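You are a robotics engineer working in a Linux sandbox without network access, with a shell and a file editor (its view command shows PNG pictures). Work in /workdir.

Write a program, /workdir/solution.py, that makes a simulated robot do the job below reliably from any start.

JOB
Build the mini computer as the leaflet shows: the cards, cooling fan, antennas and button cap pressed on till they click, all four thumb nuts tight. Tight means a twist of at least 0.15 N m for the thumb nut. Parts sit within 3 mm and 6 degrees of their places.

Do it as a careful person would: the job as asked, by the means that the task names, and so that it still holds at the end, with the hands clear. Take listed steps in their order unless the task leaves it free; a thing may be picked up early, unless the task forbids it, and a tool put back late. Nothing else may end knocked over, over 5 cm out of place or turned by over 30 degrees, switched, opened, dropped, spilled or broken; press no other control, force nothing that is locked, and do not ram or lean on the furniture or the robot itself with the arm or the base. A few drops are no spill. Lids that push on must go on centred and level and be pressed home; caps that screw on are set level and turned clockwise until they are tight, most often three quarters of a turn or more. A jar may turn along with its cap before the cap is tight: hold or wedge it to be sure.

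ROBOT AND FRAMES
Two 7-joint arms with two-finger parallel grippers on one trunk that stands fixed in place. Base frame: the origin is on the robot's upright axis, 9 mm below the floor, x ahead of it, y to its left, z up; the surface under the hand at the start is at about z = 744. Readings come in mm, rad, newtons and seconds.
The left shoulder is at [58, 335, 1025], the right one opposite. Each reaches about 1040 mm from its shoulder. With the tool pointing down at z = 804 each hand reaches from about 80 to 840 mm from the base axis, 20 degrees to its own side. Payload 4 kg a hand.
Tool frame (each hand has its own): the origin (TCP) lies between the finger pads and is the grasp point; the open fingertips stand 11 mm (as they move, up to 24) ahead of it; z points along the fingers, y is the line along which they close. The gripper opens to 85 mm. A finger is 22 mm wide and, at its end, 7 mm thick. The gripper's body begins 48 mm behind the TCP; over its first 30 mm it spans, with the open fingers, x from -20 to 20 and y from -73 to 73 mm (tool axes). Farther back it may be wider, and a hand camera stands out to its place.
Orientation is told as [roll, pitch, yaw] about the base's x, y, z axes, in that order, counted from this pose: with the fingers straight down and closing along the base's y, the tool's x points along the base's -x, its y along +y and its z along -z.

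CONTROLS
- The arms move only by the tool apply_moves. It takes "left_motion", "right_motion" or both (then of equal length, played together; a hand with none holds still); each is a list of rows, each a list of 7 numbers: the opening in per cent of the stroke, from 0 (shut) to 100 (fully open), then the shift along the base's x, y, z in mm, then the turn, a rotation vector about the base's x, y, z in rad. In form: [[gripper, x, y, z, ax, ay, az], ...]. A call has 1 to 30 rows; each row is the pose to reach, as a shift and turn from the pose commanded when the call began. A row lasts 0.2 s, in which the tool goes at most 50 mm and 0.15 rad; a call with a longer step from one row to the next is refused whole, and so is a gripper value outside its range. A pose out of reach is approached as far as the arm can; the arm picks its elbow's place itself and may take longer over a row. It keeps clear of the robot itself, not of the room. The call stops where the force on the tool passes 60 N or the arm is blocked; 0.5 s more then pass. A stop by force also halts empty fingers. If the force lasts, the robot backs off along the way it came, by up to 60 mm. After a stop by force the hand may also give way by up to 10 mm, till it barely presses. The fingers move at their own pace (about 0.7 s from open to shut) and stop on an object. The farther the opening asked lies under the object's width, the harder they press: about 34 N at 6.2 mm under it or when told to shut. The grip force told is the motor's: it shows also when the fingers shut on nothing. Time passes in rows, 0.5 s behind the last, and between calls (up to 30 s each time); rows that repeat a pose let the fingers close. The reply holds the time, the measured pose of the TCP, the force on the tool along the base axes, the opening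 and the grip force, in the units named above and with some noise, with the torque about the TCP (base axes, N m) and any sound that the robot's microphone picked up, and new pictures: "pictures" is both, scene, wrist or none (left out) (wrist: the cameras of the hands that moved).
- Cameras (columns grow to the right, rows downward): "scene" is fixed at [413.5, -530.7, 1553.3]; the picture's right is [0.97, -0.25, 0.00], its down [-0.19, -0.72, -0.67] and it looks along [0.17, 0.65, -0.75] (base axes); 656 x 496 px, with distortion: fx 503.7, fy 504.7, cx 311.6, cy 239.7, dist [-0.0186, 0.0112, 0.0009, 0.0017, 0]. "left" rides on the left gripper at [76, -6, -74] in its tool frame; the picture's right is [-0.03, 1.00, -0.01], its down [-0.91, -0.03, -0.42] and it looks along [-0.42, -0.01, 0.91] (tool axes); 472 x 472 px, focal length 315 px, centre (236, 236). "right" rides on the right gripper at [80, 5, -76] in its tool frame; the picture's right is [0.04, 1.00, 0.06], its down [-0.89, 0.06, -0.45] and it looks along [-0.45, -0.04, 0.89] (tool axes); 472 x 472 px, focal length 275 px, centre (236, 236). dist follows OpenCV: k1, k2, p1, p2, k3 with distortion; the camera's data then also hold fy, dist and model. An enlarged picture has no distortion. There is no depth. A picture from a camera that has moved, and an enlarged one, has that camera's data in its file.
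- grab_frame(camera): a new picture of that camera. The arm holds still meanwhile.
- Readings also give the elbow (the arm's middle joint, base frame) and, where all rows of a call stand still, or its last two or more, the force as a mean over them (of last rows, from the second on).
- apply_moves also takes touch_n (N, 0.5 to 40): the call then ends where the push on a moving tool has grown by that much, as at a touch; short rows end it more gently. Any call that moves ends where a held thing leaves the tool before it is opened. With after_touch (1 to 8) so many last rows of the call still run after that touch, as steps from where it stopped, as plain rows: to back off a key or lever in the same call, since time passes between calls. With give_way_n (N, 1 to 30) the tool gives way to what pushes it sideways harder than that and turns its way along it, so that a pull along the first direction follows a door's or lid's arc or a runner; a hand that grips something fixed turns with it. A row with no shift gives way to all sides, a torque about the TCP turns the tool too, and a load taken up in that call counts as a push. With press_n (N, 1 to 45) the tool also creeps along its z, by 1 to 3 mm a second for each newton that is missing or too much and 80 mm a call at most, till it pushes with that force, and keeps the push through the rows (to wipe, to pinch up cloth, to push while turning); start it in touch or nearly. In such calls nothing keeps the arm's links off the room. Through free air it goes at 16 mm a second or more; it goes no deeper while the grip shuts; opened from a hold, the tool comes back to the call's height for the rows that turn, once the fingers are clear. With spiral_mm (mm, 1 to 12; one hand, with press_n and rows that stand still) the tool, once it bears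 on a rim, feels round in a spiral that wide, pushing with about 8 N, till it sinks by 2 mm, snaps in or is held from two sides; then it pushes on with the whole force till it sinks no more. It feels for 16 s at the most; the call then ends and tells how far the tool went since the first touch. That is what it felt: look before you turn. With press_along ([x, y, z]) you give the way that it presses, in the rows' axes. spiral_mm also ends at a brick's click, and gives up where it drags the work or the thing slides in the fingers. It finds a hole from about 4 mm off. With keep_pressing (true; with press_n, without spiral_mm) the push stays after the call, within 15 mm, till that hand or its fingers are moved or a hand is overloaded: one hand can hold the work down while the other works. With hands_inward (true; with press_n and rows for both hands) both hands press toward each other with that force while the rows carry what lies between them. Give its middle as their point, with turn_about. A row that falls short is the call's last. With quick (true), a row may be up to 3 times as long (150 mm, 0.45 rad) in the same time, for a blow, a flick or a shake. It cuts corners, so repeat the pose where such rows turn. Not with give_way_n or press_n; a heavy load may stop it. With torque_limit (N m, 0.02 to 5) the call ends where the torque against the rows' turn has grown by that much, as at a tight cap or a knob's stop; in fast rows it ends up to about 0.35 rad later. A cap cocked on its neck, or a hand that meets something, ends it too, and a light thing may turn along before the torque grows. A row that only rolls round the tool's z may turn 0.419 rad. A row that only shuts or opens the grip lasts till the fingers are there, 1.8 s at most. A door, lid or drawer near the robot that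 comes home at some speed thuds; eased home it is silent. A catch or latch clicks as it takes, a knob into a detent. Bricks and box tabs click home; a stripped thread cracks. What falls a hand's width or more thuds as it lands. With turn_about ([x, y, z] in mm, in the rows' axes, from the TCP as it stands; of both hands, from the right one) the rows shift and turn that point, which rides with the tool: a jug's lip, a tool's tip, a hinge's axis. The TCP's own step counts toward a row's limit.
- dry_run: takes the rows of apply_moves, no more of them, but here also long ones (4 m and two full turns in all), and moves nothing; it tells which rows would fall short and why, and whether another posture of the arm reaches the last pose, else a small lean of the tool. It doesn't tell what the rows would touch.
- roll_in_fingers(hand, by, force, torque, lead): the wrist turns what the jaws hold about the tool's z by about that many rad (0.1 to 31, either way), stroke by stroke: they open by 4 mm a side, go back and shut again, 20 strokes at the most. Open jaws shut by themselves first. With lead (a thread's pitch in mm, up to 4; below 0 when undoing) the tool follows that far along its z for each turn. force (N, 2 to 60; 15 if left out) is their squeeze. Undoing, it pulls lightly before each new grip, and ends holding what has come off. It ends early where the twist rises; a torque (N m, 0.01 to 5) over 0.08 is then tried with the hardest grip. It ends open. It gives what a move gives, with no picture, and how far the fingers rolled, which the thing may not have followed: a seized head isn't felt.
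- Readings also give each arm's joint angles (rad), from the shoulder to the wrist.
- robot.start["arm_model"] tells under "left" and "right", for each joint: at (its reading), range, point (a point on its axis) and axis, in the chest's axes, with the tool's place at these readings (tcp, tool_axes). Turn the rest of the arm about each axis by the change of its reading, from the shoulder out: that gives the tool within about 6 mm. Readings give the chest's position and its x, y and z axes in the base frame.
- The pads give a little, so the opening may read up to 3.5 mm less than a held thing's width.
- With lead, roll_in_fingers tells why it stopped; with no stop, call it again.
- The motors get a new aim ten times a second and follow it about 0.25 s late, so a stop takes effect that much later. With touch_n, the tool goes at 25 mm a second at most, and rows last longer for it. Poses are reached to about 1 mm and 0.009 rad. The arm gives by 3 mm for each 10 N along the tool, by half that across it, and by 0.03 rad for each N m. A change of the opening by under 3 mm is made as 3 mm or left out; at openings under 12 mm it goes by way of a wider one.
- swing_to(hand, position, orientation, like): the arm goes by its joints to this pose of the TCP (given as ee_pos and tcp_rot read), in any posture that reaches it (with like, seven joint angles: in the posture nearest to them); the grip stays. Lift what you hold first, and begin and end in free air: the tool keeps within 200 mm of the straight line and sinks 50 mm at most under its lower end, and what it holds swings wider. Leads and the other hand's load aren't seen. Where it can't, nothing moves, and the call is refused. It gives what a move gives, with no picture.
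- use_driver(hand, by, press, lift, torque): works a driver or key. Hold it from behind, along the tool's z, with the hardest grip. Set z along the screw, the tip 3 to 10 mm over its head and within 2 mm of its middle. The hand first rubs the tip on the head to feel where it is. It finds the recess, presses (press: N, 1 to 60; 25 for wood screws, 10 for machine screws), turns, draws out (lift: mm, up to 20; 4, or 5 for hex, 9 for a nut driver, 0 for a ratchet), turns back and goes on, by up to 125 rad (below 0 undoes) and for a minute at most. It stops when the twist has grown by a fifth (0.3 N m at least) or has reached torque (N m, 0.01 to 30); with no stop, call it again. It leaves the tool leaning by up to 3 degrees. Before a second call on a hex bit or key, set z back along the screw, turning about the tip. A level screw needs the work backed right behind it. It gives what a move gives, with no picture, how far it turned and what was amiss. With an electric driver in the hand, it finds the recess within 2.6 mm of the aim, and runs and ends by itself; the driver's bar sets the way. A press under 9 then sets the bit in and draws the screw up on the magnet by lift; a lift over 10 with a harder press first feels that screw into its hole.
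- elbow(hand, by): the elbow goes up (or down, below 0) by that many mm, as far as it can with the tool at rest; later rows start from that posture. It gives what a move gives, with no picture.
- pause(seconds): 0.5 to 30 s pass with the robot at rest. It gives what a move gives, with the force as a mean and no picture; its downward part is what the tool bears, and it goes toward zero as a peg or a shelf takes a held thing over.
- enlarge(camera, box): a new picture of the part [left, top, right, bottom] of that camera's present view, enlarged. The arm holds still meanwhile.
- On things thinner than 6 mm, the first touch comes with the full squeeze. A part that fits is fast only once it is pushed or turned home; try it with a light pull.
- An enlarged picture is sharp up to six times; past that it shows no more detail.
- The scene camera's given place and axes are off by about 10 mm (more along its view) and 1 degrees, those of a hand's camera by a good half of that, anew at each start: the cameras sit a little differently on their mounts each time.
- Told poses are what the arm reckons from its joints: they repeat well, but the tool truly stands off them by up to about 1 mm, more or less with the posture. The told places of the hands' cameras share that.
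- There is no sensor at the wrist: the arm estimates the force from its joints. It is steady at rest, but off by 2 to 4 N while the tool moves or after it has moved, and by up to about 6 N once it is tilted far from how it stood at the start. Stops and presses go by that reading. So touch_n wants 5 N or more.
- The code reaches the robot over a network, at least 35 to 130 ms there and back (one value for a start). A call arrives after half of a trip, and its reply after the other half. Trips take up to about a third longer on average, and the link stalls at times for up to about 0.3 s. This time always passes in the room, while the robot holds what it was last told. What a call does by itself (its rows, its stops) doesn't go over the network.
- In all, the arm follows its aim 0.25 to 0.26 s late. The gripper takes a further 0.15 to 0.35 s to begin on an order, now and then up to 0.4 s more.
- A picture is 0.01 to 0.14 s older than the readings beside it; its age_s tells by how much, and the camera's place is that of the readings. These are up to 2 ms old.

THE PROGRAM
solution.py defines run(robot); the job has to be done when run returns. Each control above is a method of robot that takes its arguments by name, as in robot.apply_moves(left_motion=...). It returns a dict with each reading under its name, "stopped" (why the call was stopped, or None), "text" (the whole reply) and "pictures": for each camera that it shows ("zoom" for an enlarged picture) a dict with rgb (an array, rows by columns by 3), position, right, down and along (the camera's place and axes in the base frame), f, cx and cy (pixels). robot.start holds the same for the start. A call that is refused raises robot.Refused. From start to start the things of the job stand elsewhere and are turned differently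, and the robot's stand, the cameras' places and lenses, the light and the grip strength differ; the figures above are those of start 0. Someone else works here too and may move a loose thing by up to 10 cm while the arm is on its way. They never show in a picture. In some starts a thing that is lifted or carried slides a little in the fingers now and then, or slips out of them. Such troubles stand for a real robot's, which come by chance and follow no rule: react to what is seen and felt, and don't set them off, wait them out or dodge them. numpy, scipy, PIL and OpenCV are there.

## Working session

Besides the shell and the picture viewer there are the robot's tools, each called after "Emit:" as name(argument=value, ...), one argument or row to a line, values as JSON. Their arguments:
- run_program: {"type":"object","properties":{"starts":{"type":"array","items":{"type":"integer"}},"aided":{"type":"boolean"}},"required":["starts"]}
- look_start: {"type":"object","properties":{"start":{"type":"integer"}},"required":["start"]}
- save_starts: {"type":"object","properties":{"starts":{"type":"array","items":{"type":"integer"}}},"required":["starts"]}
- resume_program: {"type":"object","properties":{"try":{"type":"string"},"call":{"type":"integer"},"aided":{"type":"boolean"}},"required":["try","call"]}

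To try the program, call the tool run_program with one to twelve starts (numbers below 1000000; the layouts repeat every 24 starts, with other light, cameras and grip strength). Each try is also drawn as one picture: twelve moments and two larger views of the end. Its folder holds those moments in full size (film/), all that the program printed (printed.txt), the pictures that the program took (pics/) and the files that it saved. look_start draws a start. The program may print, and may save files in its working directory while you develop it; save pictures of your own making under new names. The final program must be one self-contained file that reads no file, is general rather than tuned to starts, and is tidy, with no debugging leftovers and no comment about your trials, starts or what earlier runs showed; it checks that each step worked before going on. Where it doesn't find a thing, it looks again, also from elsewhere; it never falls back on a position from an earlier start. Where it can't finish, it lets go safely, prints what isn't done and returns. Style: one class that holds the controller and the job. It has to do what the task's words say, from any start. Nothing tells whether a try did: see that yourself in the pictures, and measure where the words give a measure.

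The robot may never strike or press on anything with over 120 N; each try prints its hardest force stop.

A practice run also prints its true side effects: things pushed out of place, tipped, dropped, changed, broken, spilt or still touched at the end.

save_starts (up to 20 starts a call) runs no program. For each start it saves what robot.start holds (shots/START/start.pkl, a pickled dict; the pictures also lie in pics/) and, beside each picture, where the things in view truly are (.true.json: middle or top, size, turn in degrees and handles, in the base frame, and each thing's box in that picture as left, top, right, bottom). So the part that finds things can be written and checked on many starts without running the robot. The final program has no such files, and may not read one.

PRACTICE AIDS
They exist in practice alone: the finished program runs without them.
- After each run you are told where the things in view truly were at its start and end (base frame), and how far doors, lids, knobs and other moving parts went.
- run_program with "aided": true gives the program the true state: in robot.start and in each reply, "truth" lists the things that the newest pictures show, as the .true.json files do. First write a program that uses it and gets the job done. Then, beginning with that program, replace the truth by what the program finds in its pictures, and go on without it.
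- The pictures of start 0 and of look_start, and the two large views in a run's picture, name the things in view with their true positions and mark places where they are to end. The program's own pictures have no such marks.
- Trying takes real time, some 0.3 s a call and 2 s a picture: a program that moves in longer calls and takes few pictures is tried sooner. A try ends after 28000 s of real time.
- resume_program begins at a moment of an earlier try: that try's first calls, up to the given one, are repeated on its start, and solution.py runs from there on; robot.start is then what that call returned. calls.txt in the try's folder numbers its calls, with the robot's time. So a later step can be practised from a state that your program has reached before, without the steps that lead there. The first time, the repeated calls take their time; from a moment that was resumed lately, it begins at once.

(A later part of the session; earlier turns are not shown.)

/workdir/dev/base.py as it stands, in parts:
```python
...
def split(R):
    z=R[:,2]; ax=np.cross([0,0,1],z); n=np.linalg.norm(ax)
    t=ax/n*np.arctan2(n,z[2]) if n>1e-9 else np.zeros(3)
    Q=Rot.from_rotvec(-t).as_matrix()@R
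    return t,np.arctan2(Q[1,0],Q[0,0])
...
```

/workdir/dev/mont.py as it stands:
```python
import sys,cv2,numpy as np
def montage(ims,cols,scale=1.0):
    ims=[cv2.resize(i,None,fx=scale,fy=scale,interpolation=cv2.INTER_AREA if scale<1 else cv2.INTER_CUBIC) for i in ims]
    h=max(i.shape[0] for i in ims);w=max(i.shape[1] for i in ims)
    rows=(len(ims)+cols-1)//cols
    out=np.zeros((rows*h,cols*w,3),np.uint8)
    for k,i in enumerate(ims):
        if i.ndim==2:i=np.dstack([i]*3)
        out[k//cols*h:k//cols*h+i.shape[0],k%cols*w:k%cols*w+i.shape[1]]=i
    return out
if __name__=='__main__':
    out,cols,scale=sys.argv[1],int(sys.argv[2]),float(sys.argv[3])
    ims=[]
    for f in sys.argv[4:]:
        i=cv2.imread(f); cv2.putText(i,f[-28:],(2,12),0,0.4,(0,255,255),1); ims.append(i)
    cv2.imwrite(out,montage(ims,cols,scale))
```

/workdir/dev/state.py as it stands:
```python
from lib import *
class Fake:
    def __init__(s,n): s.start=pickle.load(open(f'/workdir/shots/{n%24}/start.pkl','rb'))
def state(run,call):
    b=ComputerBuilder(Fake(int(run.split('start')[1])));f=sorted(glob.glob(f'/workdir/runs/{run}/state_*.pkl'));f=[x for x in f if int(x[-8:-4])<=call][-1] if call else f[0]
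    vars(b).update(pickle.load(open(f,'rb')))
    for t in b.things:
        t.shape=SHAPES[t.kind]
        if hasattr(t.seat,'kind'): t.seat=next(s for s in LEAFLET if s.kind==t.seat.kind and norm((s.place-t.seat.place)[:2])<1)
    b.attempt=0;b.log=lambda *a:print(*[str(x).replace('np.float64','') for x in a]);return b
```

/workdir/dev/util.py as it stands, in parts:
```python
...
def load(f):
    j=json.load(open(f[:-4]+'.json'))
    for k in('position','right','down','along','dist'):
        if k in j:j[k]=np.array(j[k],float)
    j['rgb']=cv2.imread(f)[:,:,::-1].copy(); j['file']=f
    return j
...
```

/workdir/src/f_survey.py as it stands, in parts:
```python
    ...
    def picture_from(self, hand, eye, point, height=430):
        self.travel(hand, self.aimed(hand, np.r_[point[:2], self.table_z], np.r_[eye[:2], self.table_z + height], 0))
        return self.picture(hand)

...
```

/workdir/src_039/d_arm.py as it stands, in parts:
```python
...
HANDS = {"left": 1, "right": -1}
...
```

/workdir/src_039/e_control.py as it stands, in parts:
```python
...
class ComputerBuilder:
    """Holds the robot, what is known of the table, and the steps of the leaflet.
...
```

```bash
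cd /workdir; cat src/f_survey.py; ls runs/039_start615 runs/039_start615/pics
```

```text
    # ------------------------------------------------------------ finding the things

    def picture_from(self, hand, eye, point, height=430):
        self.travel(hand, self.aimed(hand, np.r_[point[:2], self.table_z], np.r_[eye[:2], self.table_z + height], 0))
        return self.picture(hand)

    def overview(self):
        """Pictures of the whole table from high up.  The wall's side comes last, once the wall has been found."""
        views = [self.picture_from("right", eye, point) for eye, point in (
            ((490, -130), (470, -90)), ((690, -110), (790, -80)), ((690, -380), (770, -430)), ((500, -420), (480, -470)))]
        views += [self.picture_from("left", eye, point) for eye, point in (
            ((490, 130), (470, 110)), ((690, 120), (790, 110)))]
        if not self.table:
            self.find_room(views)
        for x, ahead in ((690, 90), (500, -20)):
            y = min(spot(self.table, (0, 600, 0))[1] - 210, 500)
            views.append(self.picture_from("left", (x, y), (x + ahead, y + 40)))
        y = np.clip(spot(self.table, (-300, 600, 0))[1] - 170, 330, 560)
        self.rest["left"] = tool_pose((470 - 0.21 * y, y, 1040), PI + (y - 330) / 460)
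        for view in views:
            view.blockers, view.cache = view.blockers + self.all("leaflet"), {}
        return views

    def find_room(self, views):
        """The table, the walls at its back and left, and the leaflet's stand."""
        table = thing("table", frame((640, 0, self.table_z)), 1.0)
        self.table = search(views, table, 440, 20, 0.6, axes=np.diag([0.35, 1, 1]))
        leaflet = thing("leaflet", self.table.pose @ frame((200, 0, 0), turn(-PI / 3 * Y)), 1.0)
        self.things += [thing("walls", self.table.pose, 1.0), search(views, leaflet, 400, 16, 0.3)]

    def calibrate(self, views):
        """Finds the three plates and looks at them from all round, to learn the cameras' errors and the table's height."""
        self.take_stock(PLATES, views, lambda part: merit(part) + max(merit(sighting(view, part)) for view in views))
        plates = [part for part in self.things if part.kind in PLATES]
        if len(plates) < 2:
            raise RuntimeError("the plates can't be found")
        for hand, side in HANDS.items():
            point = min((plate.pose[:3, 3] for plate in plates), key=lambda p: norm(p[:2] - (500, 200 * side)))
            for number, yaw in enumerate((-1.9, -1.9, -0.7, -0.7, 0.7, 0.7, 1.9, 1.9)):
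                for angle in PI * number + 0.9 * (number // 2) + np.array([0, 0.7, -0.7, 1.4, -1.4]):
                    eye = point + turn(angle * Z) @ (150, 0, 220 + 90 * (number % 3 == 0))
                    tool = self.aimed(hand, point, eye, yaw)
                    if tool[2, 3] > self.table_z + 125 and self.is_lookout(hand, tool):
                        self.travel(hand, tool)
                        views.append(self.picture(hand, point, 110))
                        break
        for _ in range(3):
            agreeing = adjust(views, plates, self.correction)
        self.table_z, self.scale = plates[0].pose[2, 3], plates[0].scale
        self.things = [other for other in self.things if other.kind not in PLATES]
        self.log("calibration", agreeing, adjust.info, len(views), [(c[:3, 3], 1000 * turn_of(c)) for c in self.correction.values()], self.table_z, self.scale * 100)  #DEV
        if agreeing < max(5 - self.attempt, 3):
            raise RuntimeError("the pictures of the plates don't agree")

    def size_up_leaflet(self, views):
        views, leaflet = [posed(view, view.pose, blockers=view.blockers[:1], cache={}) for view in views], self.all("leaflet")[0]
        pose = moved(leaflet.pose, (self.table_z + 4 - leaflet.pose[2, 3]) * Z)
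        seen = max((fit(views, search(views, posed(leaflet, pose, scale=1 + more), 30, 5, 0.05), (5, 5, 1, 0, 0, .02), 4)
                    for more in steps(0.05, 0.01)), key=merit)
        self.log("leaflet", (seen.pose - leaflet.pose)[:3, 3], seen.scale, seen.score, seen.quality)  #DEV
        leaflet.pose, leaflet.scale = seen.pose, seen.scale

    def take_stock(self, kinds, views, rating=merit):
        """Notes the standing things of some kinds.  Where they look alike, the best match gets the place."""
        found = [part for kind in kinds for part in self.find(kind, views)]
        self.log("stock", *[f"{p.kind[:4]} {rating(p):.2f}" for p in sorted(found, key=rating, reverse=True)[:sum(STOCK[k] for k in kinds) + 3]])  #DEV
        for part in sorted(found, key=rating, reverse=True):
            if self.missing(part.kind) and self.is_free(part, []) and rating(part) > 0.05:
                self.things.append(part)

    def missing(self, kind):
        return STOCK[kind] - len(self.all(kind))

    def is_lookout(self, hand, tool):
        return self.reaches(hand, tool) and self.room(hand, tool, self.balls(hand)) > 30 and self.route(hand, tool)

    def ground(self, point):
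        """The height of what a thing at that point would stand on: the tray, or else the table."""
        trays = [tray for tray in self.all("tray") if distances(tray, [(*point[:2], self.table_z + 4)]) < 0]
        return self.table_z + TRAY_HEIGHT * self.scale * bool(trays)

    def all(self, kind):
        return [other for other in self.things if other.kind == kind]

    def standing(self, kind, point, yaw=0.0):
        z = self.ground(point) if kind != "tray" else self.table_z
        z += (z - self.table_z) * (kind == "processor")  # on the tray it has a stand as high as the tray is thick
        return thing(kind, frame((*point[:2], z), turn(yaw * Z)), self.scale)

    def find(self, kind, views):
        """What may be standing things of a kind: in the tray's holders if it is kept there, else anywhere on the table."""
        step = float(np.clip(norm(SHAPES[kind].high[:2]) / 11, 2.5, 10))
        swing, peaks, found = PI / FOLDS.get(kind, np.inf), [], []
        if kind in ON_TRAY and self.all("tray"):
            reach, places = 3 * step, [at(pose, np.multiply((x, y, 0), self.scale)) for x, y, *_ in TRAY_HOLDERS
                                       for pose in likenesses("tray", self.all("tray")[0].pose)]
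        else:
            reach, places = 24 * step, tiles(self.table, 40 * step)
        for place in places:
            peaks += matches(views, self.standing(kind, place), reach, step, swing, count=3)
        for peak in sorted(peaks, key=lambda peak: -peak.score)[:60]:
            if len(found) < 2 * STOCK[kind] + 4 and peak.score > 0.1 and self.is_free(peak, found):
                ways = [self.standing(kind, peak.pose[:3, 3], heading(peak.pose[:3, 0]) + angle)
                        for angle in turns(4)[:4 // FOLDS.get(kind, 4)]]
                ways = [search(views, way, 2.5 * step, step / 2, min(swing, 2 * step / radius(way)), self.things) for way in ways]
                fits = [fit(views, way, (3, 3, 0, 0, 0, 0.05 * (swing > 0)), 3, self.things) for way in ways]
                found.append(max(fits, key=merit))
                found[-1].score *= plainness(views, found[-1], self.things)
        return found

    def find_fallen(self, kind, views, places, reach, tilts, guesses):
        """Unknown things of a kind near the places, on whatever face and on whatever they lie, the likeliest first."""
        model, views = thing(kind, np.eye(4), self.scale), [without(view, self.things) for view in views]
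        step, peaks = float(np.clip(radius(model) / 9, 3, 10)), []
        most = 0.2 if kind in PLATES else PI / 2 if kind in ENDS_ALIKE else PI
        for place, tilt, view in product(places, [tilt for tilt in tilts if -most < tilt <= most], views):
            part = posed(model, frame(axes=turn(tilt * Y)))
            part.pose = moved(part.pose, (*place[:2], self.table_z + 8 + np.ptp(corners(part)[:, 2]) / 2) - middle(part))
            if in_picture(view, project(view, middle(part))[0], -30):
                swing = PI / (2 if tilt % PI else FOLDS.get(kind, np.inf))
                peaks += [at_best_depth([view, *(v for v in views if v is not view)], peak, np.arange(-12, 85, step))
                          for peak in matches([view], part, reach, step, swing, count=3) if peak.score > 0.15]
        found = []
        peaks.sort(key=lambda peak: -peak.score)
        for peak, error in [*product(guesses, [2]), *product(peaks, [step])]:
            near = [apart(peak, part.peak) for part in found if norm(middle(peak) - middle(part.peak)) < 40]
            if len(found) < 14 and len(near) < max(12 / len(places), 2) and min(near, default=np.inf) > 2 * step \
                    and self.support(peak, 8):
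                part = fit_freely(views, peak, error, 0.5 * (kind not in PLATES), self.things)
                part.pose = overturned(part) if is_overturned(views, part, self.things) else righted(part)
                found.append(posed(part, part.pose, peak=peak, score=part.score * self.support(part, min(reach / 7, 8))))
        found = sorted((part for part in found if part.score), key=merit, reverse=True)
        self.log(kind, [(middle(p).round().tolist(), round(slant(p) * 57.3), round(p.score, 2), round(p.quality, 2)) for p in found[:4]])  #DEV
        return found

    def find_faint(self, kind, views):
        """What may be a dark rod lying on the dark tray, where it shows only in all the pictures taken together."""
        views, found = [without(view, self.things) for view in views], []
        for tray in self.all("tray") if kind in ("antenna", "spacer") else ():
            part = thing(kind, frame(axes=turn(PI / 2 * Y)), self.scale)
            part.pose = moved(part.pose, spot(tray, (TRAY_HEIGHT + 7) * Z) - middle(part))
            for peak in matches(views, part, 135, 2.5, PI, axes=tray.pose[:3, :3].T * [[1], [0.6], [1]], count=14):
                ways = [posed(peak, pose) for pose in (peak.pose, overturned(peak))]
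                found.append(max((fit_freely(views, way, 2, 0.25, self.things) for way in ways), key=merit))
        return sorted(found, key=merit, reverse=True)[:2]

    def is_faint(self, part):
        """Whether it is an antenna lying on the tray, dark on dark, so that its shadow shows more than its outline."""
        return part.kind == "antenna" and abs(part.pose[2, 2]) < 0.3 and self.ground(middle(part)) > self.table_z

    def pinpoint(self, views, part, others):
        """A faint part's pose, from the sharp edges in close pictures."""
        starts = [part]
        for pose, tilt in product((part.pose, overturned(part)), steps(0.2, 0.04)):
            guess = posed(part, moved(pose, twist=tilt * np.cross(Z, pose[:3, 2]), about=middle(part)))
            guess.pose = moved(guess.pose, max(self.ground(middle(part)) - bottom(guess), 0) * Z)
            starts += matches(views, guess, 8, 0.4, 0.14, others)
        found = [fit(views, start, (2, 2, 2, .04, .04, .03), 1.2, others) for start in starts]
        for seen in found:
            seen.score = likeness(views, seen, np.zeros((1, 3)), 0.4, others)[0] * (clearance(part_balls(seen), others) > -2)
        return max(found, key=merit)

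    def support(self, part, error):
        """How well a part could lie at its pose: 0 if it floats or is buried, 1 if it can't even topple."""
        points = np.r_[[middle(part)], part_balls(part)[:, :3]]
        gaps = np.min([points[:, 2] - self.table_z, *(distances(other, points) for other in self.things)], 0)
        if abs(gaps.min()) > error or hidden(Record(pose=frame(points[0] + 500 * Z)), points[:1] + error / 2 * Z, self.things):
            return 0.0
        feet = (points - points[0])[gaps < max(gaps.min(), 0) + error]
        return 1.0 if (feet @ (turn(np.outer(turns(12), Z)) @ X).T).max(0).min() > -error else 0.6

    def on_table(self, points, margin):
        return (abs(at(inv(self.table.pose), points)[..., :2]) < self.table.shape.high[:2] - margin).all()

    def is_free(self, part, more):
        """Whether the part's place is on the table and not taken by something else."""
        foot = part.pose[:3, 3]
        column = np.array([(*foot[:2], self.table_z + z, 0) for z in (1, 10, 20)])
        others = [other for other in [*self.things, *more] if other.kind != "tray"]
        return self.on_table(foot, 10) and clearance(column, others) > 5

    def beside(self, part):
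        return [other for other in self.things if other is not part]

    def lose(self, part):
        self.things = self.beside(part)
        self.lost.append(part)

    def look_round(self, point, half=None, count=3):
        """Pictures from several sides: of the table round a point, or close-ups that show `half` mm round it."""
        hand = min(HANDS, key=lambda hand: norm(point - self.shoulder[hand]) + 200 * bool(self.held[hand]))
        views, heights = [], (point[2] + 200, point[2] + 280) if half else (self.table_z + 340, self.table_z + 420)
        if not self.held[hand]:
            self.grip(hand, WIDE_OPEN)
        for height, angle in product(heights, (1.6, -1.6, 0, PI, 0.8, -0.8, 2.4, -2.4)):
            eye = point * (1, 1, 0) + turn((heading(self.shoulder[hand] - point) + angle) * Z) @ (115, 0, height)
            tool = self.aimed(hand, point, eye, 0)
            is_new = all(norm((self.imagined(hand, tool).pose - view.pose)[:2, 3]) > 60 for view in views)
            if len(views) < count and is_new and self.is_lookout(hand, tool):
                self.travel(hand, tool)
                views.append(self.picture(hand, point if half else None, half))
        if not views:
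            raise RuntimeError("no camera gets a view of the place")
        return views

    def locate(self, views, carrier, reach):
        """Measures where the tray or a plate of the computer is, with all on it; tells whether it is within that reach."""
        def rides(part):
            return part.seat if carrier.seat else not part.seat and self.ground(middle(part)) > self.table_z

        best = None
        for far, step, swing, enough in ((0, 1.5, 0, 1), (12, 3, 0.1, 0.9), (130, 8, 0.7, 0.5)):
            if far <= reach and not (best and best.quality > enough):  # a fit that is off by one vent slot looks fairly good
                found = search(views, carrier, far, step, swing, self.beside(carrier))
                others = [posed(other, found.pose @ inv(carrier.pose) @ other.pose) if rides(other) else other
                          for other in self.beside(carrier)]
                seen = fit(views, found, (3, 3, 0, 0, 0, .03), 2.5, others)
                self.log("work", carrier.kind, (seen.pose - carrier.pose)[:2, 3], turn_of(seen.pose @ inv(carrier.pose))[2] * 57.3, seen.score, seen.quality, len(seen.edge.found))  #DEV
                is_likely = apart(seen, carrier) < 2.5 or (seen.quality > 0.65 and found.score > 0.2)
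                if is_likely and seen.quality > (best.quality + 0.06 if best else 0.5):
                    best = seen
        if best:
            change = best.pose @ inv(carrier.pose)
            for part in list(filter(rides, self.things)):
                part.pose = change @ part.pose
        return bool(best)

    def review(self, views):
        """Notes what has shifted and which loose things are gone, as far as the pictures show them well."""
        for carrier in self.all("tray") + [part for part in self.things if part.seat and part.kind in PLATES][-1:]:
            if min(doubt(view, carrier, self.beside(carrier), corners(carrier)) for view in views) < 0.8:
                self.locate(views, carrier, 130)
        for part in [part for part in self.things if part.kind in HOLDS and not part.seat]:
            others = self.beside(part)
            showing = [view for view in views if in_picture(view, project(view, corners(part))[0], 10).all()
                       and hidden(view, corners(part), [*view.blockers, *others]).mean() < 0.6]
            if len(showing) > 1 and fit(showing, part, (2, 2, 0, 0, 0, .03), 3, others).quality < 0.3:
                self.log("gone", part.kind, middle(part))  #DEV
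                self.lose(part)

    def hunt(self, kind, views, area):
        """Looks closely at whatever in an area may be a missing thing of that kind, until one of them is."""
        reach = 16 * np.clip(radius(thing(kind, None, self.scale)) / 9, 3, 10)
        places, tried, found = tiles(area, 1.9 * reach), [], []
        tilts = steps(PI, PI if kind == "processor" else PI / 2)
        for guess in self.find_fallen(kind, views, places, reach, tilts, self.find_faint(kind, views)):
            if len(tried) < 3 + self.attempt and all(norm(middle(guess) - place) > 20 for place in tried) \
                    and not any(merit(part) > 0.35 for part in found):
                tried.append(middle(guess))
                close = self.look_round(middle(guess), radius(guess) + 30)
                found += [self.pinpoint(close, part, self.things) if self.is_faint(part) else part
                          for part in self.find_fallen(kind, close, tried[-1:], 25, steps(PI, PI / 8), [guess])[:4]]
        self.things += sorted((part for part in found if merit(part) > 0.23), key=merit)[-1:]

    def loose(self, kind):
        """The parts of a kind that are still to be built in, after a search for what has been moved or has slipped."""
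        while self.lost:
            part = self.lost.pop(0)
            if self.missing(part.kind):
                point = np.r_[middle(part)[:2], self.table_z]
                views = self.look_round(point)
                self.review(views)
                self.hunt(part.kind, views, thing("surroundings", frame(point), 1.0))
        if all(part.seat for part in self.all(kind)):
            self.hunt(kind, self.overview(), self.table)
        parts = [part for part in self.all(kind) if not part.seat]
        if not parts:
            raise RuntimeError(f"the {kind} can't be found")
        return parts

    def survey(self):
        if self.table and self.things[2:] and getattr(self, "resumed", 0): return  #DEV
        self.things, self.table = [], None
        views = self.overview()
        self.calibrate(list(views))
        self.size_up_leaflet(views)
        for kinds in (PLATES, ["tray"], ["heat sink"], ["cooling fan"], ["memory stick"]):
            self.take_stock(kinds, views)
        for tray in self.all("tray"):  # the memory sticks tell its two ends apart
            if sum(at(inv(tray.pose), middle(part))[0] for part in self.all("memory stick")) > 0:
                tray.pose = moved(tray.pose, twist=PI * Z)
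        for kinds in (["network card"], ["storage card"], ["processor"], ["spacer", "antenna"], ["thumb nut"], ["button cap"]):
            self.take_stock(kinds, views)
runs/039_start615:
calls.txt
film
film.png
pics
printed.txt
solution.py

runs/039_start615/pics:
000_left.json
000_left.png
000_right.json
000_right.png
000_scene.json
000_scene.png
```

```bash
cd /workdir; cat src/d_arm.py; cat dev/rep.py; cat dev/t_sur.py; cat dev/build.sh; cat dev/m_survey.py
```

```text
# ---------------------------------------------------------------- the arms' reach and outline

HANDS = {"left": 1, "right": -1}
UPPER_ARM, FOREARM, WRIST_TO_TCP = 420.8, 314.4, 309.5
STRETCH = 731  # the farthest that a wrist is sent from its shoulder
WIDE_OPEN = 85
SLACK, RELEASE = 9, 5  # how much wider than a part the fingers open to take it and to let it go
EASY_POSTURE = [0, 0.3, 0, 1.7, 0, 1.3, 0]
OTHER = {"left": "right", "right": "left"}
TURNING_HAND = np.array([(0, 0, -z, r) for z, r in ((0, 35), (50, 75), (95, 108), (150, 98), (210, 50), (260, 50))])


def tool_pose(position, yaw, lean=(0, 0, 0)):
    """A tool that points down, turned by yaw and then tipped by the level rotation vector lean."""
    return frame(position, turn(lean) @ turn(yaw * Z) @ FINGERS_DOWN)


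def yaw_and_lean(tool):
    lean = turn_between(-Z, tool[:3, 2])
    return heading(turn(-lean) @ -tool[:3, 0]), lean


def way_in(tool):
    """The steepest direction along which the open fingers can come round a thing."""
    return unit(tool[2, 1] * tool[:3, 1] - Z)


def posture(shoulder, tool):
    """How an arm with its elbow up stands at a tool pose: its stretch, the wrist's bend, swing and roll."""
    wrist = at(tool, -WRIST_TO_TCP * Z)
    stretch = norm(wrist - shoulder)
    ahead = (wrist - shoulder) / stretch
    side = unit(np.cross(Z, ahead))
    run = min((stretch ** 2 + UPPER_ARM ** 2 - FOREARM ** 2) / (2 * stretch), UPPER_ARM)
    elbow = shoulder + run * ahead + np.sqrt(UPPER_ARM ** 2 - run ** 2) * np.cross(ahead, side)
    forearm = unit(wrist - elbow)
    hinge = unit(np.cross(forearm, tool[:3, 2]))
    return Record(wrist=wrist, elbow=elbow, stretch=stretch, azimuth=heading(ahead), hinge=hinge,
                  bend=np.arccos(np.clip(forearm @ tool[:3, 2], -1, 1)), swing=np.arccos(np.clip(hinge @ side, -1, 1)),
                  roll=np.arctan2(-hinge @ tool[:3, 0], -hinge @ tool[:3, 1]))


def arm_model(start, hand):
    model, chest = start["arm_model"][hand], start["chest position"]
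    axes = Rotation.from_matrix(np.transpose(model["tool_axes"])).as_matrix()
    return Record(points=np.add(model["point"], chest), axes=np.array(model["axis"]), angles=np.array(model["at"]),
                  limits=np.array(model["range"])[:, 1], tool=frame(np.add(model["tcp"], chest), axes))


def rehearse(arm, angles, poses):
    """The joint angles and the elbow's places of an arm that follows the poses with the least turning of its joints."""
    history, elbows = [], []
    for goal in [*poses, poses[-1]]:
        pose, points, axes = np.eye(4), [], []
        for point, axis, twist in zip(arm.points, arm.axes, turn(arm.axes * (angles - arm.angles)[:, None])):
            points.append(at(pose, point))
            axes.append(pose[:3, :3] @ axis)
            pose = pose @ frame(point - twist @ point, twist)
        history.append(angles)
        elbows.append(points[3])
        tool = pose @ arm.tool
        jacobian = np.c_[np.cross(axes, tool[:3, 3] - points) / 1000, axes]
        miss = np.r_[(goal - tool)[:3, 3] / 1000, turn_of(goal @ inv(tool))]
        angles = angles + jacobian @ np.linalg.solve(jacobian.T @ jacobian + 0.001 * np.eye(6), miss)
    return np.array(history), np.array(elbows)


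def pulled_in(shoulder, tool, stretch=STRETCH):
    """The pose, shifted level toward the shoulder and tipped upright as far as it has to be for the arm to reach it."""
    arm = at(tool, -WRIST_TO_TCP * Z) - shoulder
    excess = norm(arm[:2]) - np.sqrt(max(stretch ** 2 - arm[2] ** 2, 0))
    tool = moved(tool, -max(excess, 0) * unit(arm * (1, 1, 0)))
    stand = posture(shoulder, tool)
    return moved(tool, twist=min(2.0 - stand.bend, 0) * stand.hinge / 2)


def hand_balls(opening):
    """Balls (x, y, z, radius) in the tool frame that fill the fingers, the gripper, its cameras and the wrist."""
    tip, side = tip_ahead(opening), opening / 2
    finger = [(x, side + 3.7, tip - z, 4) for x in (-7.5, -2.5, 2.5, 7.5) for z in (3.8, 9, 15, 21, 27, 33)]
    finger += [(x, side + 9, tip - z, 5) for x in (-3, 3) for z in (11, 19, 27, 35)]
    finger += [(x, side + y, tip - z, 9) for x in (-7, 7) for y, z in ((6, 44), (16, 45), (25, 51))]
    finger += [(x, (1 - t) * (side + 24) + t * (54 + side / 10), tip - 52 - t * (30 + side / 2), 11)
               for x in (-9, 9) for t in (0.33, 0.67, 1)]
    finger += [(x, side / 2 + 9, tip - z, 12) for x in (-9, 9) for z in (54, 68)]
    finger += [(0, 18, -68, 21), (0, 22, -92, 22), (62, 28, -153, 25)]
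    body = [(80, 0, -94, 25), (52, 0, -112, 14), (-42, 0, -96, 22), (-42, 0, -114, 22), (62, 0, -153, 25)]
    body += [(0, 0, z, 46) for z in (-125, -160, -200, -240, -280, -315)]
    finger = np.array(finger)
    return np.r_[finger, finger * (1, -1, 1, 1), body]


def part_balls(part):
    """Balls in the base frame that mark the outline of a part."""
    points = [centre + half * corner for centre, half in zip(part.shape.centres, part.shape.halves)
              for corner in product(*(np.linspace(-1, 1, 1 + int(np.ceil(h / 6))) for h in half))]
    points = np.array(points)
    if part.shape.rounds.all():
        points[:, :2] = unit(points[:, :2]) * abs(points[:, :2]).max(1, keepdims=True)
    return np.c_[spot(part, points), np.zeros(len(points))]


def bottom(part):
    return part_balls(part)[:, 2].min()


def placed_balls(pose, balls):
    return np.c_[at(pose, balls[:, :3]), balls[:, 3]]


def distances(part, points):
    """Signed distances of points from a part's surface."""
    offset = abs(at(inv(part.pose), points)[:, None] / part.scale - part.shape.centres)
    beyond = offset - part.shape.halves
    rounds = part.shape.rounds
    beyond[:, rounds, 0] = norm(offset[:, rounds, :2], axis=2) - part.shape.halves[rounds, 0]
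    beyond[:, rounds, 1] = -1e3
    return (norm(np.maximum(beyond, 0), axis=2) + np.minimum(beyond.max(2), 0)).min(1) * part.scale


def clearance(balls, things, enough=40.0):
    least = enough
    for other in things:
        near = norm(balls[:, :3] - middle(other), axis=1) - balls[:, 3] < radius(other) + least
        if near.any():
            least = min(least, (distances(other, balls[near, :3]) - balls[near, 3]).min())
    return least


def gap_between(balls, more):
    return (cdist(balls[:, :3], more[:, :3]) - balls[:, 3:] - more[:, 3]).min()


# ---------------------------------------------------------------- holds and seats

# Where the fingers take a part: x, y, height of the fingertips, width, direction of closing.  The best comes first.
HOLDS = {
    "base plate": [(x, y, 40, 5.7, heading((x, y))) for x, y in POSTS],
    "main board": [(SOCKET, 56, 4.5, 21.5, PI / 2), (SOCKET, 56, 4.5, 51.5, 0), (49, 0, 3.2, 32.3, 0)],
    "top plate": [(SOCKET, 0, 5.5, 50, 0), (SOCKET + 8, 0, 5.5, 54, PI / 2)],
    "processor": [(0, 0, -1.5, 34, 0), (0, 0, 0.1, 34, 0)],
    **{kind: [(0, 0, 14, 4.8, 0)] for kind in CARDS},
    "heat sink": [(0, 0, 7, 50, 0)], "cooling fan": [(0, 0, 2.5, 49.8, 0)],
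    "spacer": [(0, 0, 24, 14, 0), (0, 0, 35, 14, 0)], "thumb nut": [(0, 0, 2.5, 22.1, 0)],
    "antenna": [(0, 0, 32, 9, 0)], "button cap": [(0, 0, 2.5, 17.9, 0)],
}


def leaflet_step(kind, on, place, entry, fixing=None, yaw=0.0, short=0.0):
    """A part's seat on another one.  It is let go `short` above the seat, `entry` below where it meets its guide."""
    return Record(kind=kind, on=on, place=np.add(place, short * Z), entry=entry, fixing=fixing, yaw=yaw, short=short)


LEAFLET = [
    leaflet_step("main board", "base plate", (0, 0, 18.2), 63),
    leaflet_step("processor", "main board", (SOCKET, 0, 3), 3, "settle", short=3.8),
    *(leaflet_step("memory stick", "main board", (x, 0, 2.5), 6, "click") for x in (37, 61)),
    leaflet_step("network card", "main board", (SOCKET, -51, 2.5), 6, "click", PI / 2),
    leaflet_step("storage card", "main board", (-64, 0, 2.5), 6, "click"),
    leaflet_step("heat sink", "main board", (SOCKET, 0, 8.2), 5, "settle"),
    leaflet_step("cooling fan", "heat sink", (0, 0, 20), 6, "click"),
    *(leaflet_step("spacer", "base plate", (*post, 20), 61) for post in POSTS),
    leaflet_step("top plate", "base plate", (0, 0, 66), 15),
    *(leaflet_step("thumb nut", "base plate", (*POSTS[k], 69), 5, "thread", short=7) for k in (0, 2, 1, 3)),
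    leaflet_step("button cap", "top plate", (*STEM, 3), 6, "click"),
    *(leaflet_step("antenna", "top plate", (*stud, 3), 8, "click") for stud in STUDS),
]
ATTEMPTS = 12
SLIDING = 2.2  # a hand that sinks farther than this while it presses is sliding down what it holds
TIGHT = 0.3  # N m; twice what is asked for, since the wrist's reading of it is rough
BRACING_POINTS = [(0, -56, 69), (0, 56, 69), *product((-75, 75), (-28, 0, 28), [69])]  # on the top plate, from the base plate


def turns(count):
    return 2 * PI * np.arange(count) / count


def holds(part, tilts):
    """Poses of the tool for the holds in which a part goes into its seat, tilted about the closing line.

    Each comes with its width, its cost and how often it may be tried at the seat."""
    for tilt, flip, (rank, (x, y, z, width, direction)) in product(
            tilts, turns(max(FOLDS.get(part.kind, 24), 2)), enumerate(HOLDS[part.kind])):
        closing, width = turn((direction + flip) * Z) @ X, width * part.scale
        pad = part.scale * np.array([x, y, z]) + 11 * (np.cos(tilt) + abs(np.sin(tilt))) * Z
        tool = part.pose @ tool_pose(pad, direction + flip - PI / 2, tilt * closing) @ frame((11 - tip_ahead(width)) * Z)
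        yield Record(tool=tool, width=width, cost=3 * tilt ** 2 + 0.6 * rank * (part.kind != "base plate"), tries=2)


def pinches(part):
    """Poses of the tool for pinching a part by its first piece, whatever way it lies."""
    axes, half, is_round = part.pose[:3, :3], part.shape.halves[0] * part.scale, part.shape.rounds[0]
    centre, first = spot(part, part.shape.centres[0]), heading(axes[2]) + PI / 2 if is_round else 0
    deepest = np.clip(norm(axes[2] * half) - 1, 2.1, 11)
    for line in (Z, -Z, *(turn((first + angle) * Z) @ X for angle in turns(12 if is_round else 4))):
        closing, width = axes @ line, 2 * norm(line * half)
        if abs(closing[2]) > 0.45 or not 8 < width < WIDE_OPEN - SLACK:
            continue
        upright = tool_pose(centre, heading(closing) - PI / 2, turn_between(closing * (1, 1, 0), closing))
        length, _, height = norm(upright[:3, :3].T @ axes * half, axis=1)
        flank = at(upright, np.outer(steps(length, 1), X) if length > 3 else np.outer(steps(height, 1), Z))
        for tilt, aside, share in product(steps(1.05, PI / 12), steps(1, 1 / 4) * (length + 3), (1, 0.5)):
            shift = (aside, 0, share * deepest - 11 * abs(np.sin(tilt)))
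            tool = upright @ frame(shift, turn(tilt * Y)) @ frame(-tip_ahead(width) * Z)
            x, _, z = at(inv(tool), flank).T
            contact = ((abs(x) < 11) & (z < tip_ahead(width) - 0.5)).sum()
            if contact > 4:
                yield Record(tool=tool, width=width, cost=3 * tilt ** 2 + 2 / share + 25 / contact + abs(aside) / 50, tries=0)


def touching(point, axes):
    """The tool's pose at which the lowest edge of the shut fingertips is on a point."""
    tips = np.array([(10 * i, 6 * j, tip_ahead(0)) for i, j in SIGNS]) @ axes.T
    return frame(point - tips[tips[:, 2] < tips[:, 2].min() + 0.8].mean(0), axes)


def attitudes(grasp):
    """The ways up in which a grasp lets its part be set down, with their costs: best upright, else on its side."""
    part, back = posed(grasp.part, np.eye(4)), -grasp.in_hand[2, :3]
    half, hand = part.shape.halves[0], placed_balls(inv(grasp.in_hand), hand_balls(grasp.width))
    for up in (Z, -Z, *([unit(back * (1, 1, 0))] if part.shape.rounds[0] else [X, -X, Y, -Y])):
        lean, topples = np.arccos(np.clip(back @ up, -1, 1)), norm(up * half) > 4.5 * half.min()
        beyond = max(min(part_balls(part)[:, :3] @ up) - min(hand[:, :3] @ up - hand[:, 3]) - 2, 0)  # of the fingers
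        if lean < 1.25 and abs(grasp.in_hand[1, :3] @ up) < 0.3 and beyond < 12:
            upright = abs(up[2]) if part.kind in ENDS_ALIKE else up[2]
            yield Record(grasp=grasp, axes=turn(turn_between(up, Z)), height=beyond,
                         cost=grasp.cost + 3 * lean ** 2 - 15 * upright + 50 * topples + 30 * (beyond > 0) + beyond)


def cost_of(option):
    return option.cost


def likenesses(kind, pose):
    """The poses in which a part looks and fits the same."""
    return [pose @ frame(axes=turn(angle * Z)) for angle in turns(FOLDS.get(kind, 12))]
# views from the pics/ of a run without dev logs
from lib import *
class Fk:
    def __init__(s,n): s.start=pickle.load(open(f'/workdir/shots/{n}/start.pkl','rb'))
def builder(run):
    b=ComputerBuilder(Fk(int(run.split('start')[1])));b.log=lambda *a:print(*[str(x).replace('np.float64','') for x in a]);return b
def pic_views(b,run,a,z,hand_of):
    F=sorted((int(f.split('/')[-1].split('_')[0]),f) for f in glob.glob(f'/workdir/runs/{run}/pics/*.png'));V=[]
    for n,f in F:
        if a<=n<=z:
            j=json.load(open(f[:-3]+'json'));h=f.split('_')[-1][:-4];zoom=h=='zoom';h=hand_of(n) if zoom else h;told=b.told_place(j);tool=told@inv(b.mount[h])
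            V.append(Record(n=n,zoom=zoom,hand=h,rgb=np.ascontiguousarray(cv2.imread(f)[:,:,::-1]),f=j['f'],centre=np.array([j['cx'],j['cy']]),told=told,pose=told@b.correction[h],tool=tool,blockers=[fingers(tool,85)],cache={}))
    return V
# replays the first stock of plates in the uncalibrated overview
from rep import *
from multiprocessing import Pool
def work(run):
    n=int(run.split('start')[1]);b=builder(run);b.log=lambda *a:out.append(' '.join(a[1:]));out=[]
    W=[v for v in pic_views(b,run,1,40,lambda n:'left') if not v.zoom][:8];b.find_room(W[:6])
    for v in W: v.blockers,v.cache=v.blockers+b.all('leaflet'),{}
    b.take_stock(PLATES,W,lambda part: merit(part)+max(merit(sighting(view,part)) for view in W))
    T=truth_of(n);e=[(p.kind[:4],[round(norm(middle(p)[:2]-t['centre'][:2])) for t in T if t['name']==p.kind]) for p in b.things if p.kind in PLATES]
    return f'{run} {out[0]} {e}'
for s in Pool(2).imap(work,[d.split('/')[-1] for g in sys.argv[1:] for d in sorted(glob.glob('/workdir/runs/'+g))]): print(s)
#!/bin/bash
# build.sh main.py [final]
cd /workdir
if [ "$2" = final ]; then cat src/[a-x]_*.py $1 | grep -v '#DEV' > solution.py; else cat src/[a-y]_*.py $1 > solution.py; fi
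python3 -c "import ast;ast.parse(open('/workdir/solution.py').read())"; wc -l solution.py

def run(robot):
    b=ComputerBuilder(robot); V=b.overview(); b.calibrate(V)
```

Emit:
save_starts(
  starts=[615],
)

```text
shots/615: start.pkl, pics/000_scene.true.json, pics/000_right.true.json, pics/000_left.true.json
```

View /workdir/runs/039_start615/film.png

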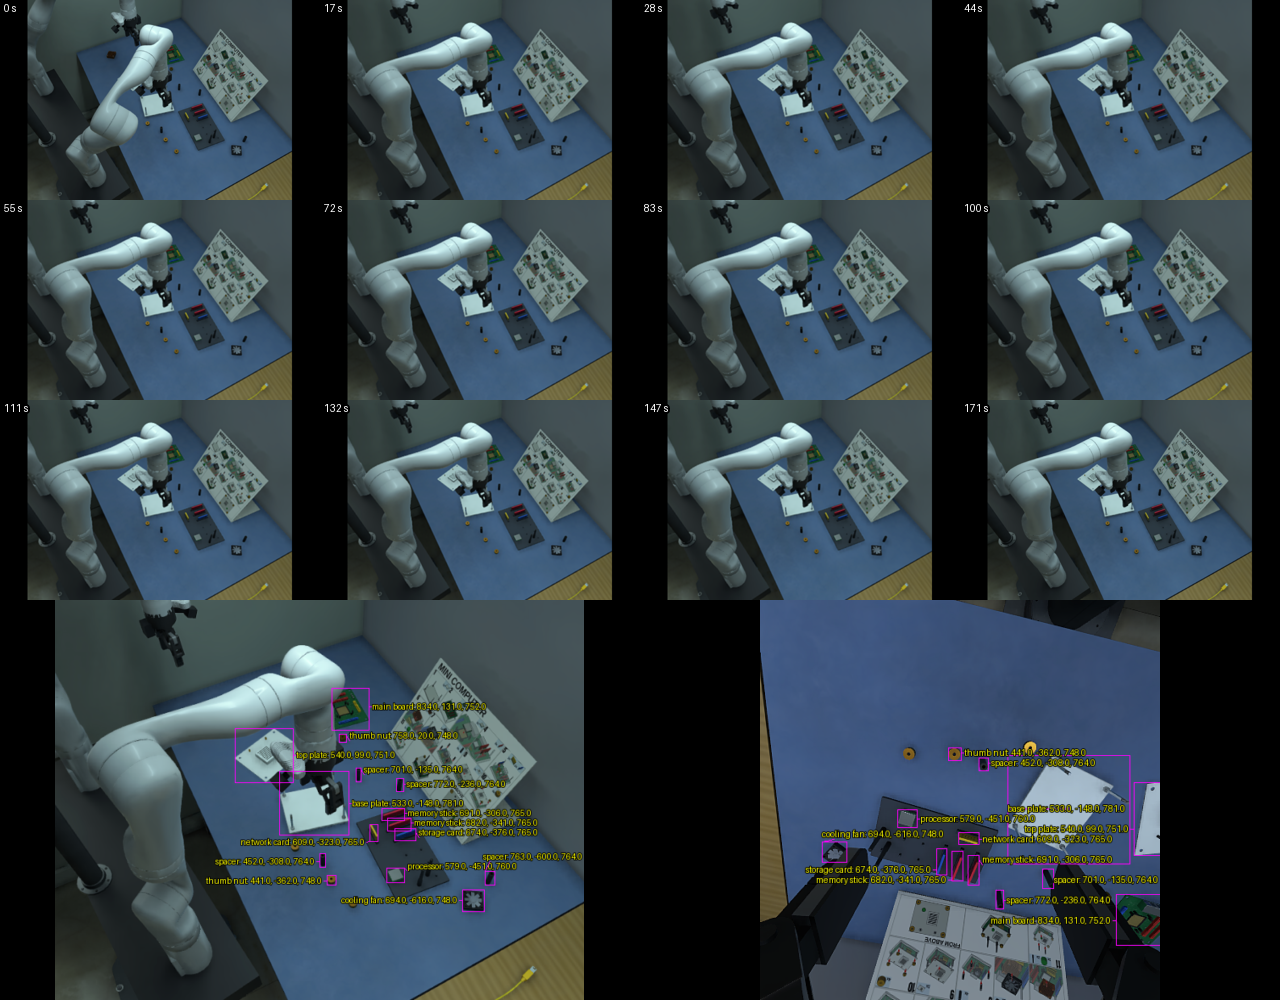

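```bash
cd /workdir; python3 -c "
import pickle
s=pickle.load(open('shots/615/start.pkl','rb'))
print(s['text'][:1200])
print(s['arm_model']['left']['range'],s['arm_model']['right']['range'])
"; cat dev/sim.py | head -120; cat dev/lib.py | head -50; ls shots | wc -l
```

```text
t: 0.0
left_ee_pos: [539.2, 66.6, 1065.8]
left_tcp_rot: [0.002, 0.0, -0.001]
left_force: [0.0, 0.0, 0.0]
left_torque: [0.0, 0.0, 0.0]
left_grip_width: 85.3
left_finger_force: 0.0
left_joint angles: [0.312, 0.621, -0.41, 0.974, 0.234, 1.588, 2.494]
left_elbow: [293.0, 260.9, 1368.9]
right_ee_pos: [423.0, -342.1, 1103.4]
right_tcp_rot: [0.0, 0.0, 0.0]
right_force: [0.0, 0.0, 0.0]
right_torque: [0.0, 0.0, 0.0]
right_grip_width: 85.3
right_finger_force: 0.2
right_joint angles: [2.03, -0.567, 1.407, 1.574, 0.562, 1.655, 2.543]
right_elbow: [166.9, -523.0, 1382.9]
chest position: [-0.0, 0.2, 1024.9]
chest axes: [[1.0, 0.0, 0.0], [0.0, 1.0, 0.0], [0.0, 0.0, 1.0]]
[[-3.05433, 3.05433], [-2.19911, 2.19911], [-3.05433, 3.05433], [0.03491, 2.53073], [-3.05433, 3.05433], [-2.04204, 2.04204], [-3.05433, 3.05433]] [[-3.05433, 3.05433], [-2.19911, 2.19911], [-3.05433, 3.05433], [0.03491, 2.53073], [-3.05433, 3.05433], [-2.04204, 2.04204], [-3.05433, 3.05433]]
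# kinematic stand-in for the robot: moves are perfect, no pictures
from state import *
class Kin(Fake):
    class Refused(Exception): pass
    def __init__(s,n):
        super().__init__(n); s.r={k:v for k,v in s.start.items() if k!='pictures'}; s.arm={h:arm_model(s.start,h) for h in HANDS}; s.n=0
    def pose(s,h): return frame(s.r[h+'_ee_pos'],Rotation.from_euler('xyz',s.r[h+'_tcp_rot']).as_matrix()@FINGERS_DOWN)
    def apply_moves(s,**a):
        for h in HANDS:
            if h+'_motion' in a:
                o=s.pose(h);P=[moved(o,r[1:4],r[4:]) for r in a[h+'_motion']]
                for p,l in zip(P,[o]+P): assert norm((p-l)[:3,3])<50 and norm(turn_of(p@inv(l)))<.15
                Q=[moved(l,t*(p-l)[:3,3],t*turn_of(p@inv(l))) for p,l in zip(P,[o]+P) for t in (.5,1)]
                q,e=rehearse(s.arm[h],np.array(s.r[h+'_joint angles']),Q)
                s.r={**s.r,h+'_ee_pos':P[-1][:3,3],h+'_tcp_rot':Rotation.from_matrix(P[-1][:3,:3]@FINGERS_DOWN).as_euler('xyz'),h+'_joint angles':q[-1],h+'_elbow':e[-1],h+'_grip_width':a[h+'_motion'][-1][0]*.85}
        return {**s.r,'stopped':None,'text':''}
    def elbow(s,hand,by):
        q=np.array(s.r[hand+'_joint angles']);p=s.pose(hand);z=s.r[hand+'_elbow']
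        for it in range(30):
            c=[rehearse(s.arm[hand],q+d*np.array([1,0,1,0,0,0,0]),[p]*3) for d in(.05,-.05)];c=max(c,key=lambda c:c[1][-1][2])
            if c[1][-1][2]<z[2]+.3: break
            q,z=c[0][-1],c[1][-1]
        s.r={**s.r,hand+'_joint angles':q,hand+'_elbow':z};s.n+=1
        return {**s.r,'stopped':None,'text':''}
ComputerBuilder.trace=lambda *a:0
ComputerBuilder.snapshot=lambda *a:0
if __name__=='__main__':
  for run in ['019_start9','019_start4','019_start11','019_start16','015_start21','015_start3','015_start2','015_start8','009_start1','009_start7','009_start10']:
    V=views_of(run)[:8];b=ComputerBuilder(Kin(int(run.split('start')[1])));it=iter(V);got=[]
    b.log=lambda *a:print('  ',*a) if 'arm' in a[0] else 0
    b.picture=lambda h,*a:next(it,None) or got.append((h[0],np.round(b.reading[h+'_joint angles'][6],1)))
    adjust=lambda *a:0;adjust.info=0;import lib;lib.adjust=adjust
    b.take_stock=lambda v:0
    b.survey();print(run,' '.join(f'{h}{q}' for h,q in got),b.robot.n)
import os
os.environ['OPENBLAS_NUM_THREADS']='1'
import sys,glob,pickle,json,time
sys.path.insert(0,'/workdir/dev')
from mont import montage
_f='/tmp/all_%d.py'%os.getpid(); open(_f,'w').write(''.join(open(f).read() for f in sorted(glob.glob('/workdir/src/[a-y]_*.py')))); exec(compile(open(_f).read(),_f,'exec'))
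np.set_printoptions(precision=3,suppress=True,linewidth=200)
def save(f,rgb): cv2.imwrite(f,np.ascontiguousarray(rgb[:,:,::-1]) if rgb.ndim==3 else rgb)
def draw(view,parts,others=(),gam=.7,k=1,text=''):
    im=(255*(view.rgb/255)**gam).astype(np.uint8); im=cv2.resize(im,None,fx=k,fy=k,interpolation=cv2.INTER_CUBIC if k>=1 else cv2.INTER_AREA)
    for p in parts:
        e=edge_offsets(view,p,.8,[o for o in others if o is not p]); u=(project(view,e.points)[0]+.5)*k-.5
        ok=((abs(e.offsets)<.31+.7*e.pixel[:,None])&(e.weights>.12)).any(1)
        for a,o in zip(u,ok): cv2.circle(im,(int(a[0]*16),int(a[1]*16)),10,(0,255,255) if o else (255,0,255),-1,cv2.LINE_AA,4)
    cv2.putText(im,text,(2,14),0,.5,(255,255,0),1)
    return im
def views_of(run):
    out=[]
    with open(f'/workdir/runs/{run}/views.pkl','rb') as f:
        while True:
            try: d=pickle.load(f)
            except EOFError: return out
            d['rgb']=cv2.imdecode(d['rgb'],1); d.setdefault('blockers',d.get('fingers')); out.append(Record(**d))
def truth_of(s):
    T={}
    for c in ['scene','left','right']:
        for t in json.load(open(f'/workdir/shots/{s}/pics/000_{c}.true.json'))['things']: T[(t['name'],tuple(t['centre']))]=t
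    return list(T.values())
def ortho(V,z,res=2.5,x0=150,x1=1300,y0=-900,y1=900):
    gx,gy=np.meshgrid(np.arange(x1,x0,-res),np.arange(y1,y0,-res),indexing='ij');P=np.dstack([gx,gy,0*gx+z])
    out=np.zeros(gx.shape+(3,),np.uint8);best=np.full(gx.shape,1e9)
    for v in V:
        u,d=project(v,P);ok=in_picture(v,u,1);Q=P[::4,::4];h=hidden(v,Q.reshape(-1,3),v.blockers).reshape(Q.shape[:2]).astype(np.uint8)
        ok&=cv2.resize(cv2.dilate(h,np.ones((3,3))),gx.shape[::-1])==0
        c=norm(P-v.pose[:3,3],axis=2);ok&=c<best;best[ok]=c[ok];out[ok]=cv2.remap(v.rgb,u.astype(np.float32),None,1)[ok]
    for x in range(200,x1,200): cv2.line(out,(0,int((x1-x)/res)),(9999,int((x1-x)/res)),(255,255,255),1) ;cv2.putText(out,str(x),(0,int((x1-x)/res)),0,.4,(255,255,0))
    for y in range(-800,y1,200): cv2.line(out,(int((y1-y)/res),0),(int((y1-y)/res),9999),(255,255,255),1);cv2.putText(out,str(y),(int((y1-y)/res),12),0,.4,(255,255,0))
    return out
def table_z(s): 
    t=[t for t in truth_of(s) if t['name']=='spacer' or t['name']=='thumb nut']; return min(a['centre'][2]-a['size'][2]/2 for a in t)
import re
def reading_of(run,call):
    l=open(f'/workdir/runs/{run}/trace.txt').read().split('\n');l=[x for x in l if x.startswith(f'{call} ')][0];m=re.findall(r'\[([^\]]*)\]',l[l.index('} t '):])
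    return frame(eval(m[0]),Rotation.from_euler('xyz',eval(m[1])).as_matrix()@FINGERS_DOWN)
62
```

```bash
cd /workdir; cat > dev/m_start.py <<'E'

def run(robot):
    b=ComputerBuilder(robot)
    try:
        b.picture_from("right",(490,-130),(470,-90))
    except RuntimeError as e: print(e)
    for h in HANDS: print(h,b.reading[h+'_joint angles'],b.reading[h+'_elbow'])
E
dev/build.sh dev/m_start.py; cat src/y_dev.py | head -70; python3 - <<'E'
import pickle,glob,numpy as np
for f in sorted(glob.glob('/workdir/shots/*/start.pkl'),key=lambda f:int(f.split('/')[-2])):
    s=pickle.load(open(f,'rb'));o=[]
    for h in('left','right'):
        q=s[h+'_joint angles']
        if abs(q[0])>1 or q[1]<0.1 or abs(q[2])>1.3 or abs(q[4])>1: o.append(f"{h} {np.round(q,1)} {np.round(s[h+'_ee_pos'])}")
    if o: print(f.split('/')[-2],*o)
E
```

```text
2087 solution.py
    def trace(self, control, arguments, reply):  #DEV
        self.calls = getattr(self, "calls", 0) + 1  #DEV
        self.truth = reply.get("truth")  #DEV
        extra = [l for l in reply["text"].split("\n") if not l.startswith(("t:", "left_", "right_", "chest", "taken", "left joints", "right joints")) and "times; it" not in l]  #DEV
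        hand = "left" if "left_motion" in arguments or arguments.get("hand") == "left" or arguments.get("camera") == "left" else "right"  #DEV
        if control == "pause": hand = getattr(self, "last_hand", hand)  #DEV
        self.last_hand = hand  #DEV
        r = self.reading  #DEV
        with open("trace.txt", "a") as f:  #DEV
            print(self.calls, control, hand, {k: (len(v) if "motion" in k else v) for k, v in arguments.items()}, "t", r["t"], r[hand + "_ee_pos"], r[hand + "_tcp_rot"], "F", r[hand + "_force"], "T", r[hand + "_torque"], "w", r[hand + "_grip_width"], r[hand + "_finger_force"], "q", r[hand + "_joint angles"], r[hand + "_elbow"], extra or "", file=f)  #DEV
        if extra and control != "elbow": self.log(control, " | ".join(extra).replace("the force on the tool changed by as much as was asked", "TOUCH").replace("; the commanded pose now lies on the row's line, as far along as the tool got", ""))  #DEV
    def log(self, *words):  #DEV
        with open("log.txt", "a") as f, np.printoptions(precision=2, suppress=True, linewidth=200):  #DEV
            print(f"[{getattr(self, 'calls', 0)} v{getattr(self, 'nview', 0) - 1}]", *(round(float(w), 2) if isinstance(w, (float, np.floating)) else str(w).replace("np.float64", "").replace("array", "") for w in words), file=f)  #DEV
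    def keep(self, view):  #DEV
        import pickle  #DEV
        view.number = getattr(self, "nview", 0); self.nview = view.number + 1  #DEV
        with open("views.pkl", "ab") as f:  #DEV
            pickle.dump({**vars(view), "cache": {}, "rgb": cv2.imencode(".png", view.rgb)[1], "call": self.calls, "truth": getattr(self, "truth", None), "held": [(t.part.kind, t.in_hand, t.part.scale) for t in [self.held[view.hand]] if t], "width": self.width(view.hand), "things": [(t.kind, t.pose, t.scale) for t in self.things]}, f)  #DEV
    def snapshot(self, name):  #DEV
        import pickle  #DEV
        d = {k: v for k, v in vars(self).items() if k not in ("robot", "reading")}  #DEV
        for t in [*self.things, self.table]: vars(t).pop("edge", None)  #DEV
        pickle.dump(d, open(f"state_{self.calls:04d}.pkl", "wb")); self.log("=====", name)  #DEV
    def restore(self, text):  #DEV
        import pickle, base64, zlib  #DEV
        vars(self).update(pickle.loads(zlib.decompress(base64.b64decode(text)))); self.nview = 0  #DEV
1 right [-0.9  0.6 -1.6  1.6  0.6  1.5  2.4] [ 444. -314. 1050.]
2 right [-0.6  0.6 -1.4  1.5  0.6  1.5  2.4] [ 476. -263. 1048.]
12 right [-0.7  0.5 -1.3  1.5  0.5  1.6  2.6] [ 457. -294. 1088.]
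18 right [-0.6  0.6 -1.3  1.5  0.6  1.5  2.5] [ 477. -260. 1060.]
25 right [-1.   0.6 -1.6  1.6  0.6  1.6  2.5] [ 424. -340. 1066.]
48 left [ 2.3 -0.8  1.4  1.6  0.8  1.7  2.3] [ 455.  298. 1078.]
49 right [-0.7  0.6 -1.4  1.5  0.6  1.5  2.5] [ 464. -283. 1058.]
253 right [-0.7  0.8 -1.4  1.5  0.8  1.5  2.4] [ 534. -328.  990.]
255 right [-0.7  0.6 -1.4  1.5  0.6  1.5  2.5] [ 460. -289. 1059.]
269 right [-0.7  0.7 -1.4  1.6  0.7  1.5  2.3] [ 471. -271. 1022.]
286 left [-0.6  0.6 -1.3  1.5  0.6  1.5  2.4] [ 481.  253. 1050.]
615 right [ 2.  -0.6  1.4  1.6  0.6  1.7  2.5] [ 423. -342. 1103.]
```

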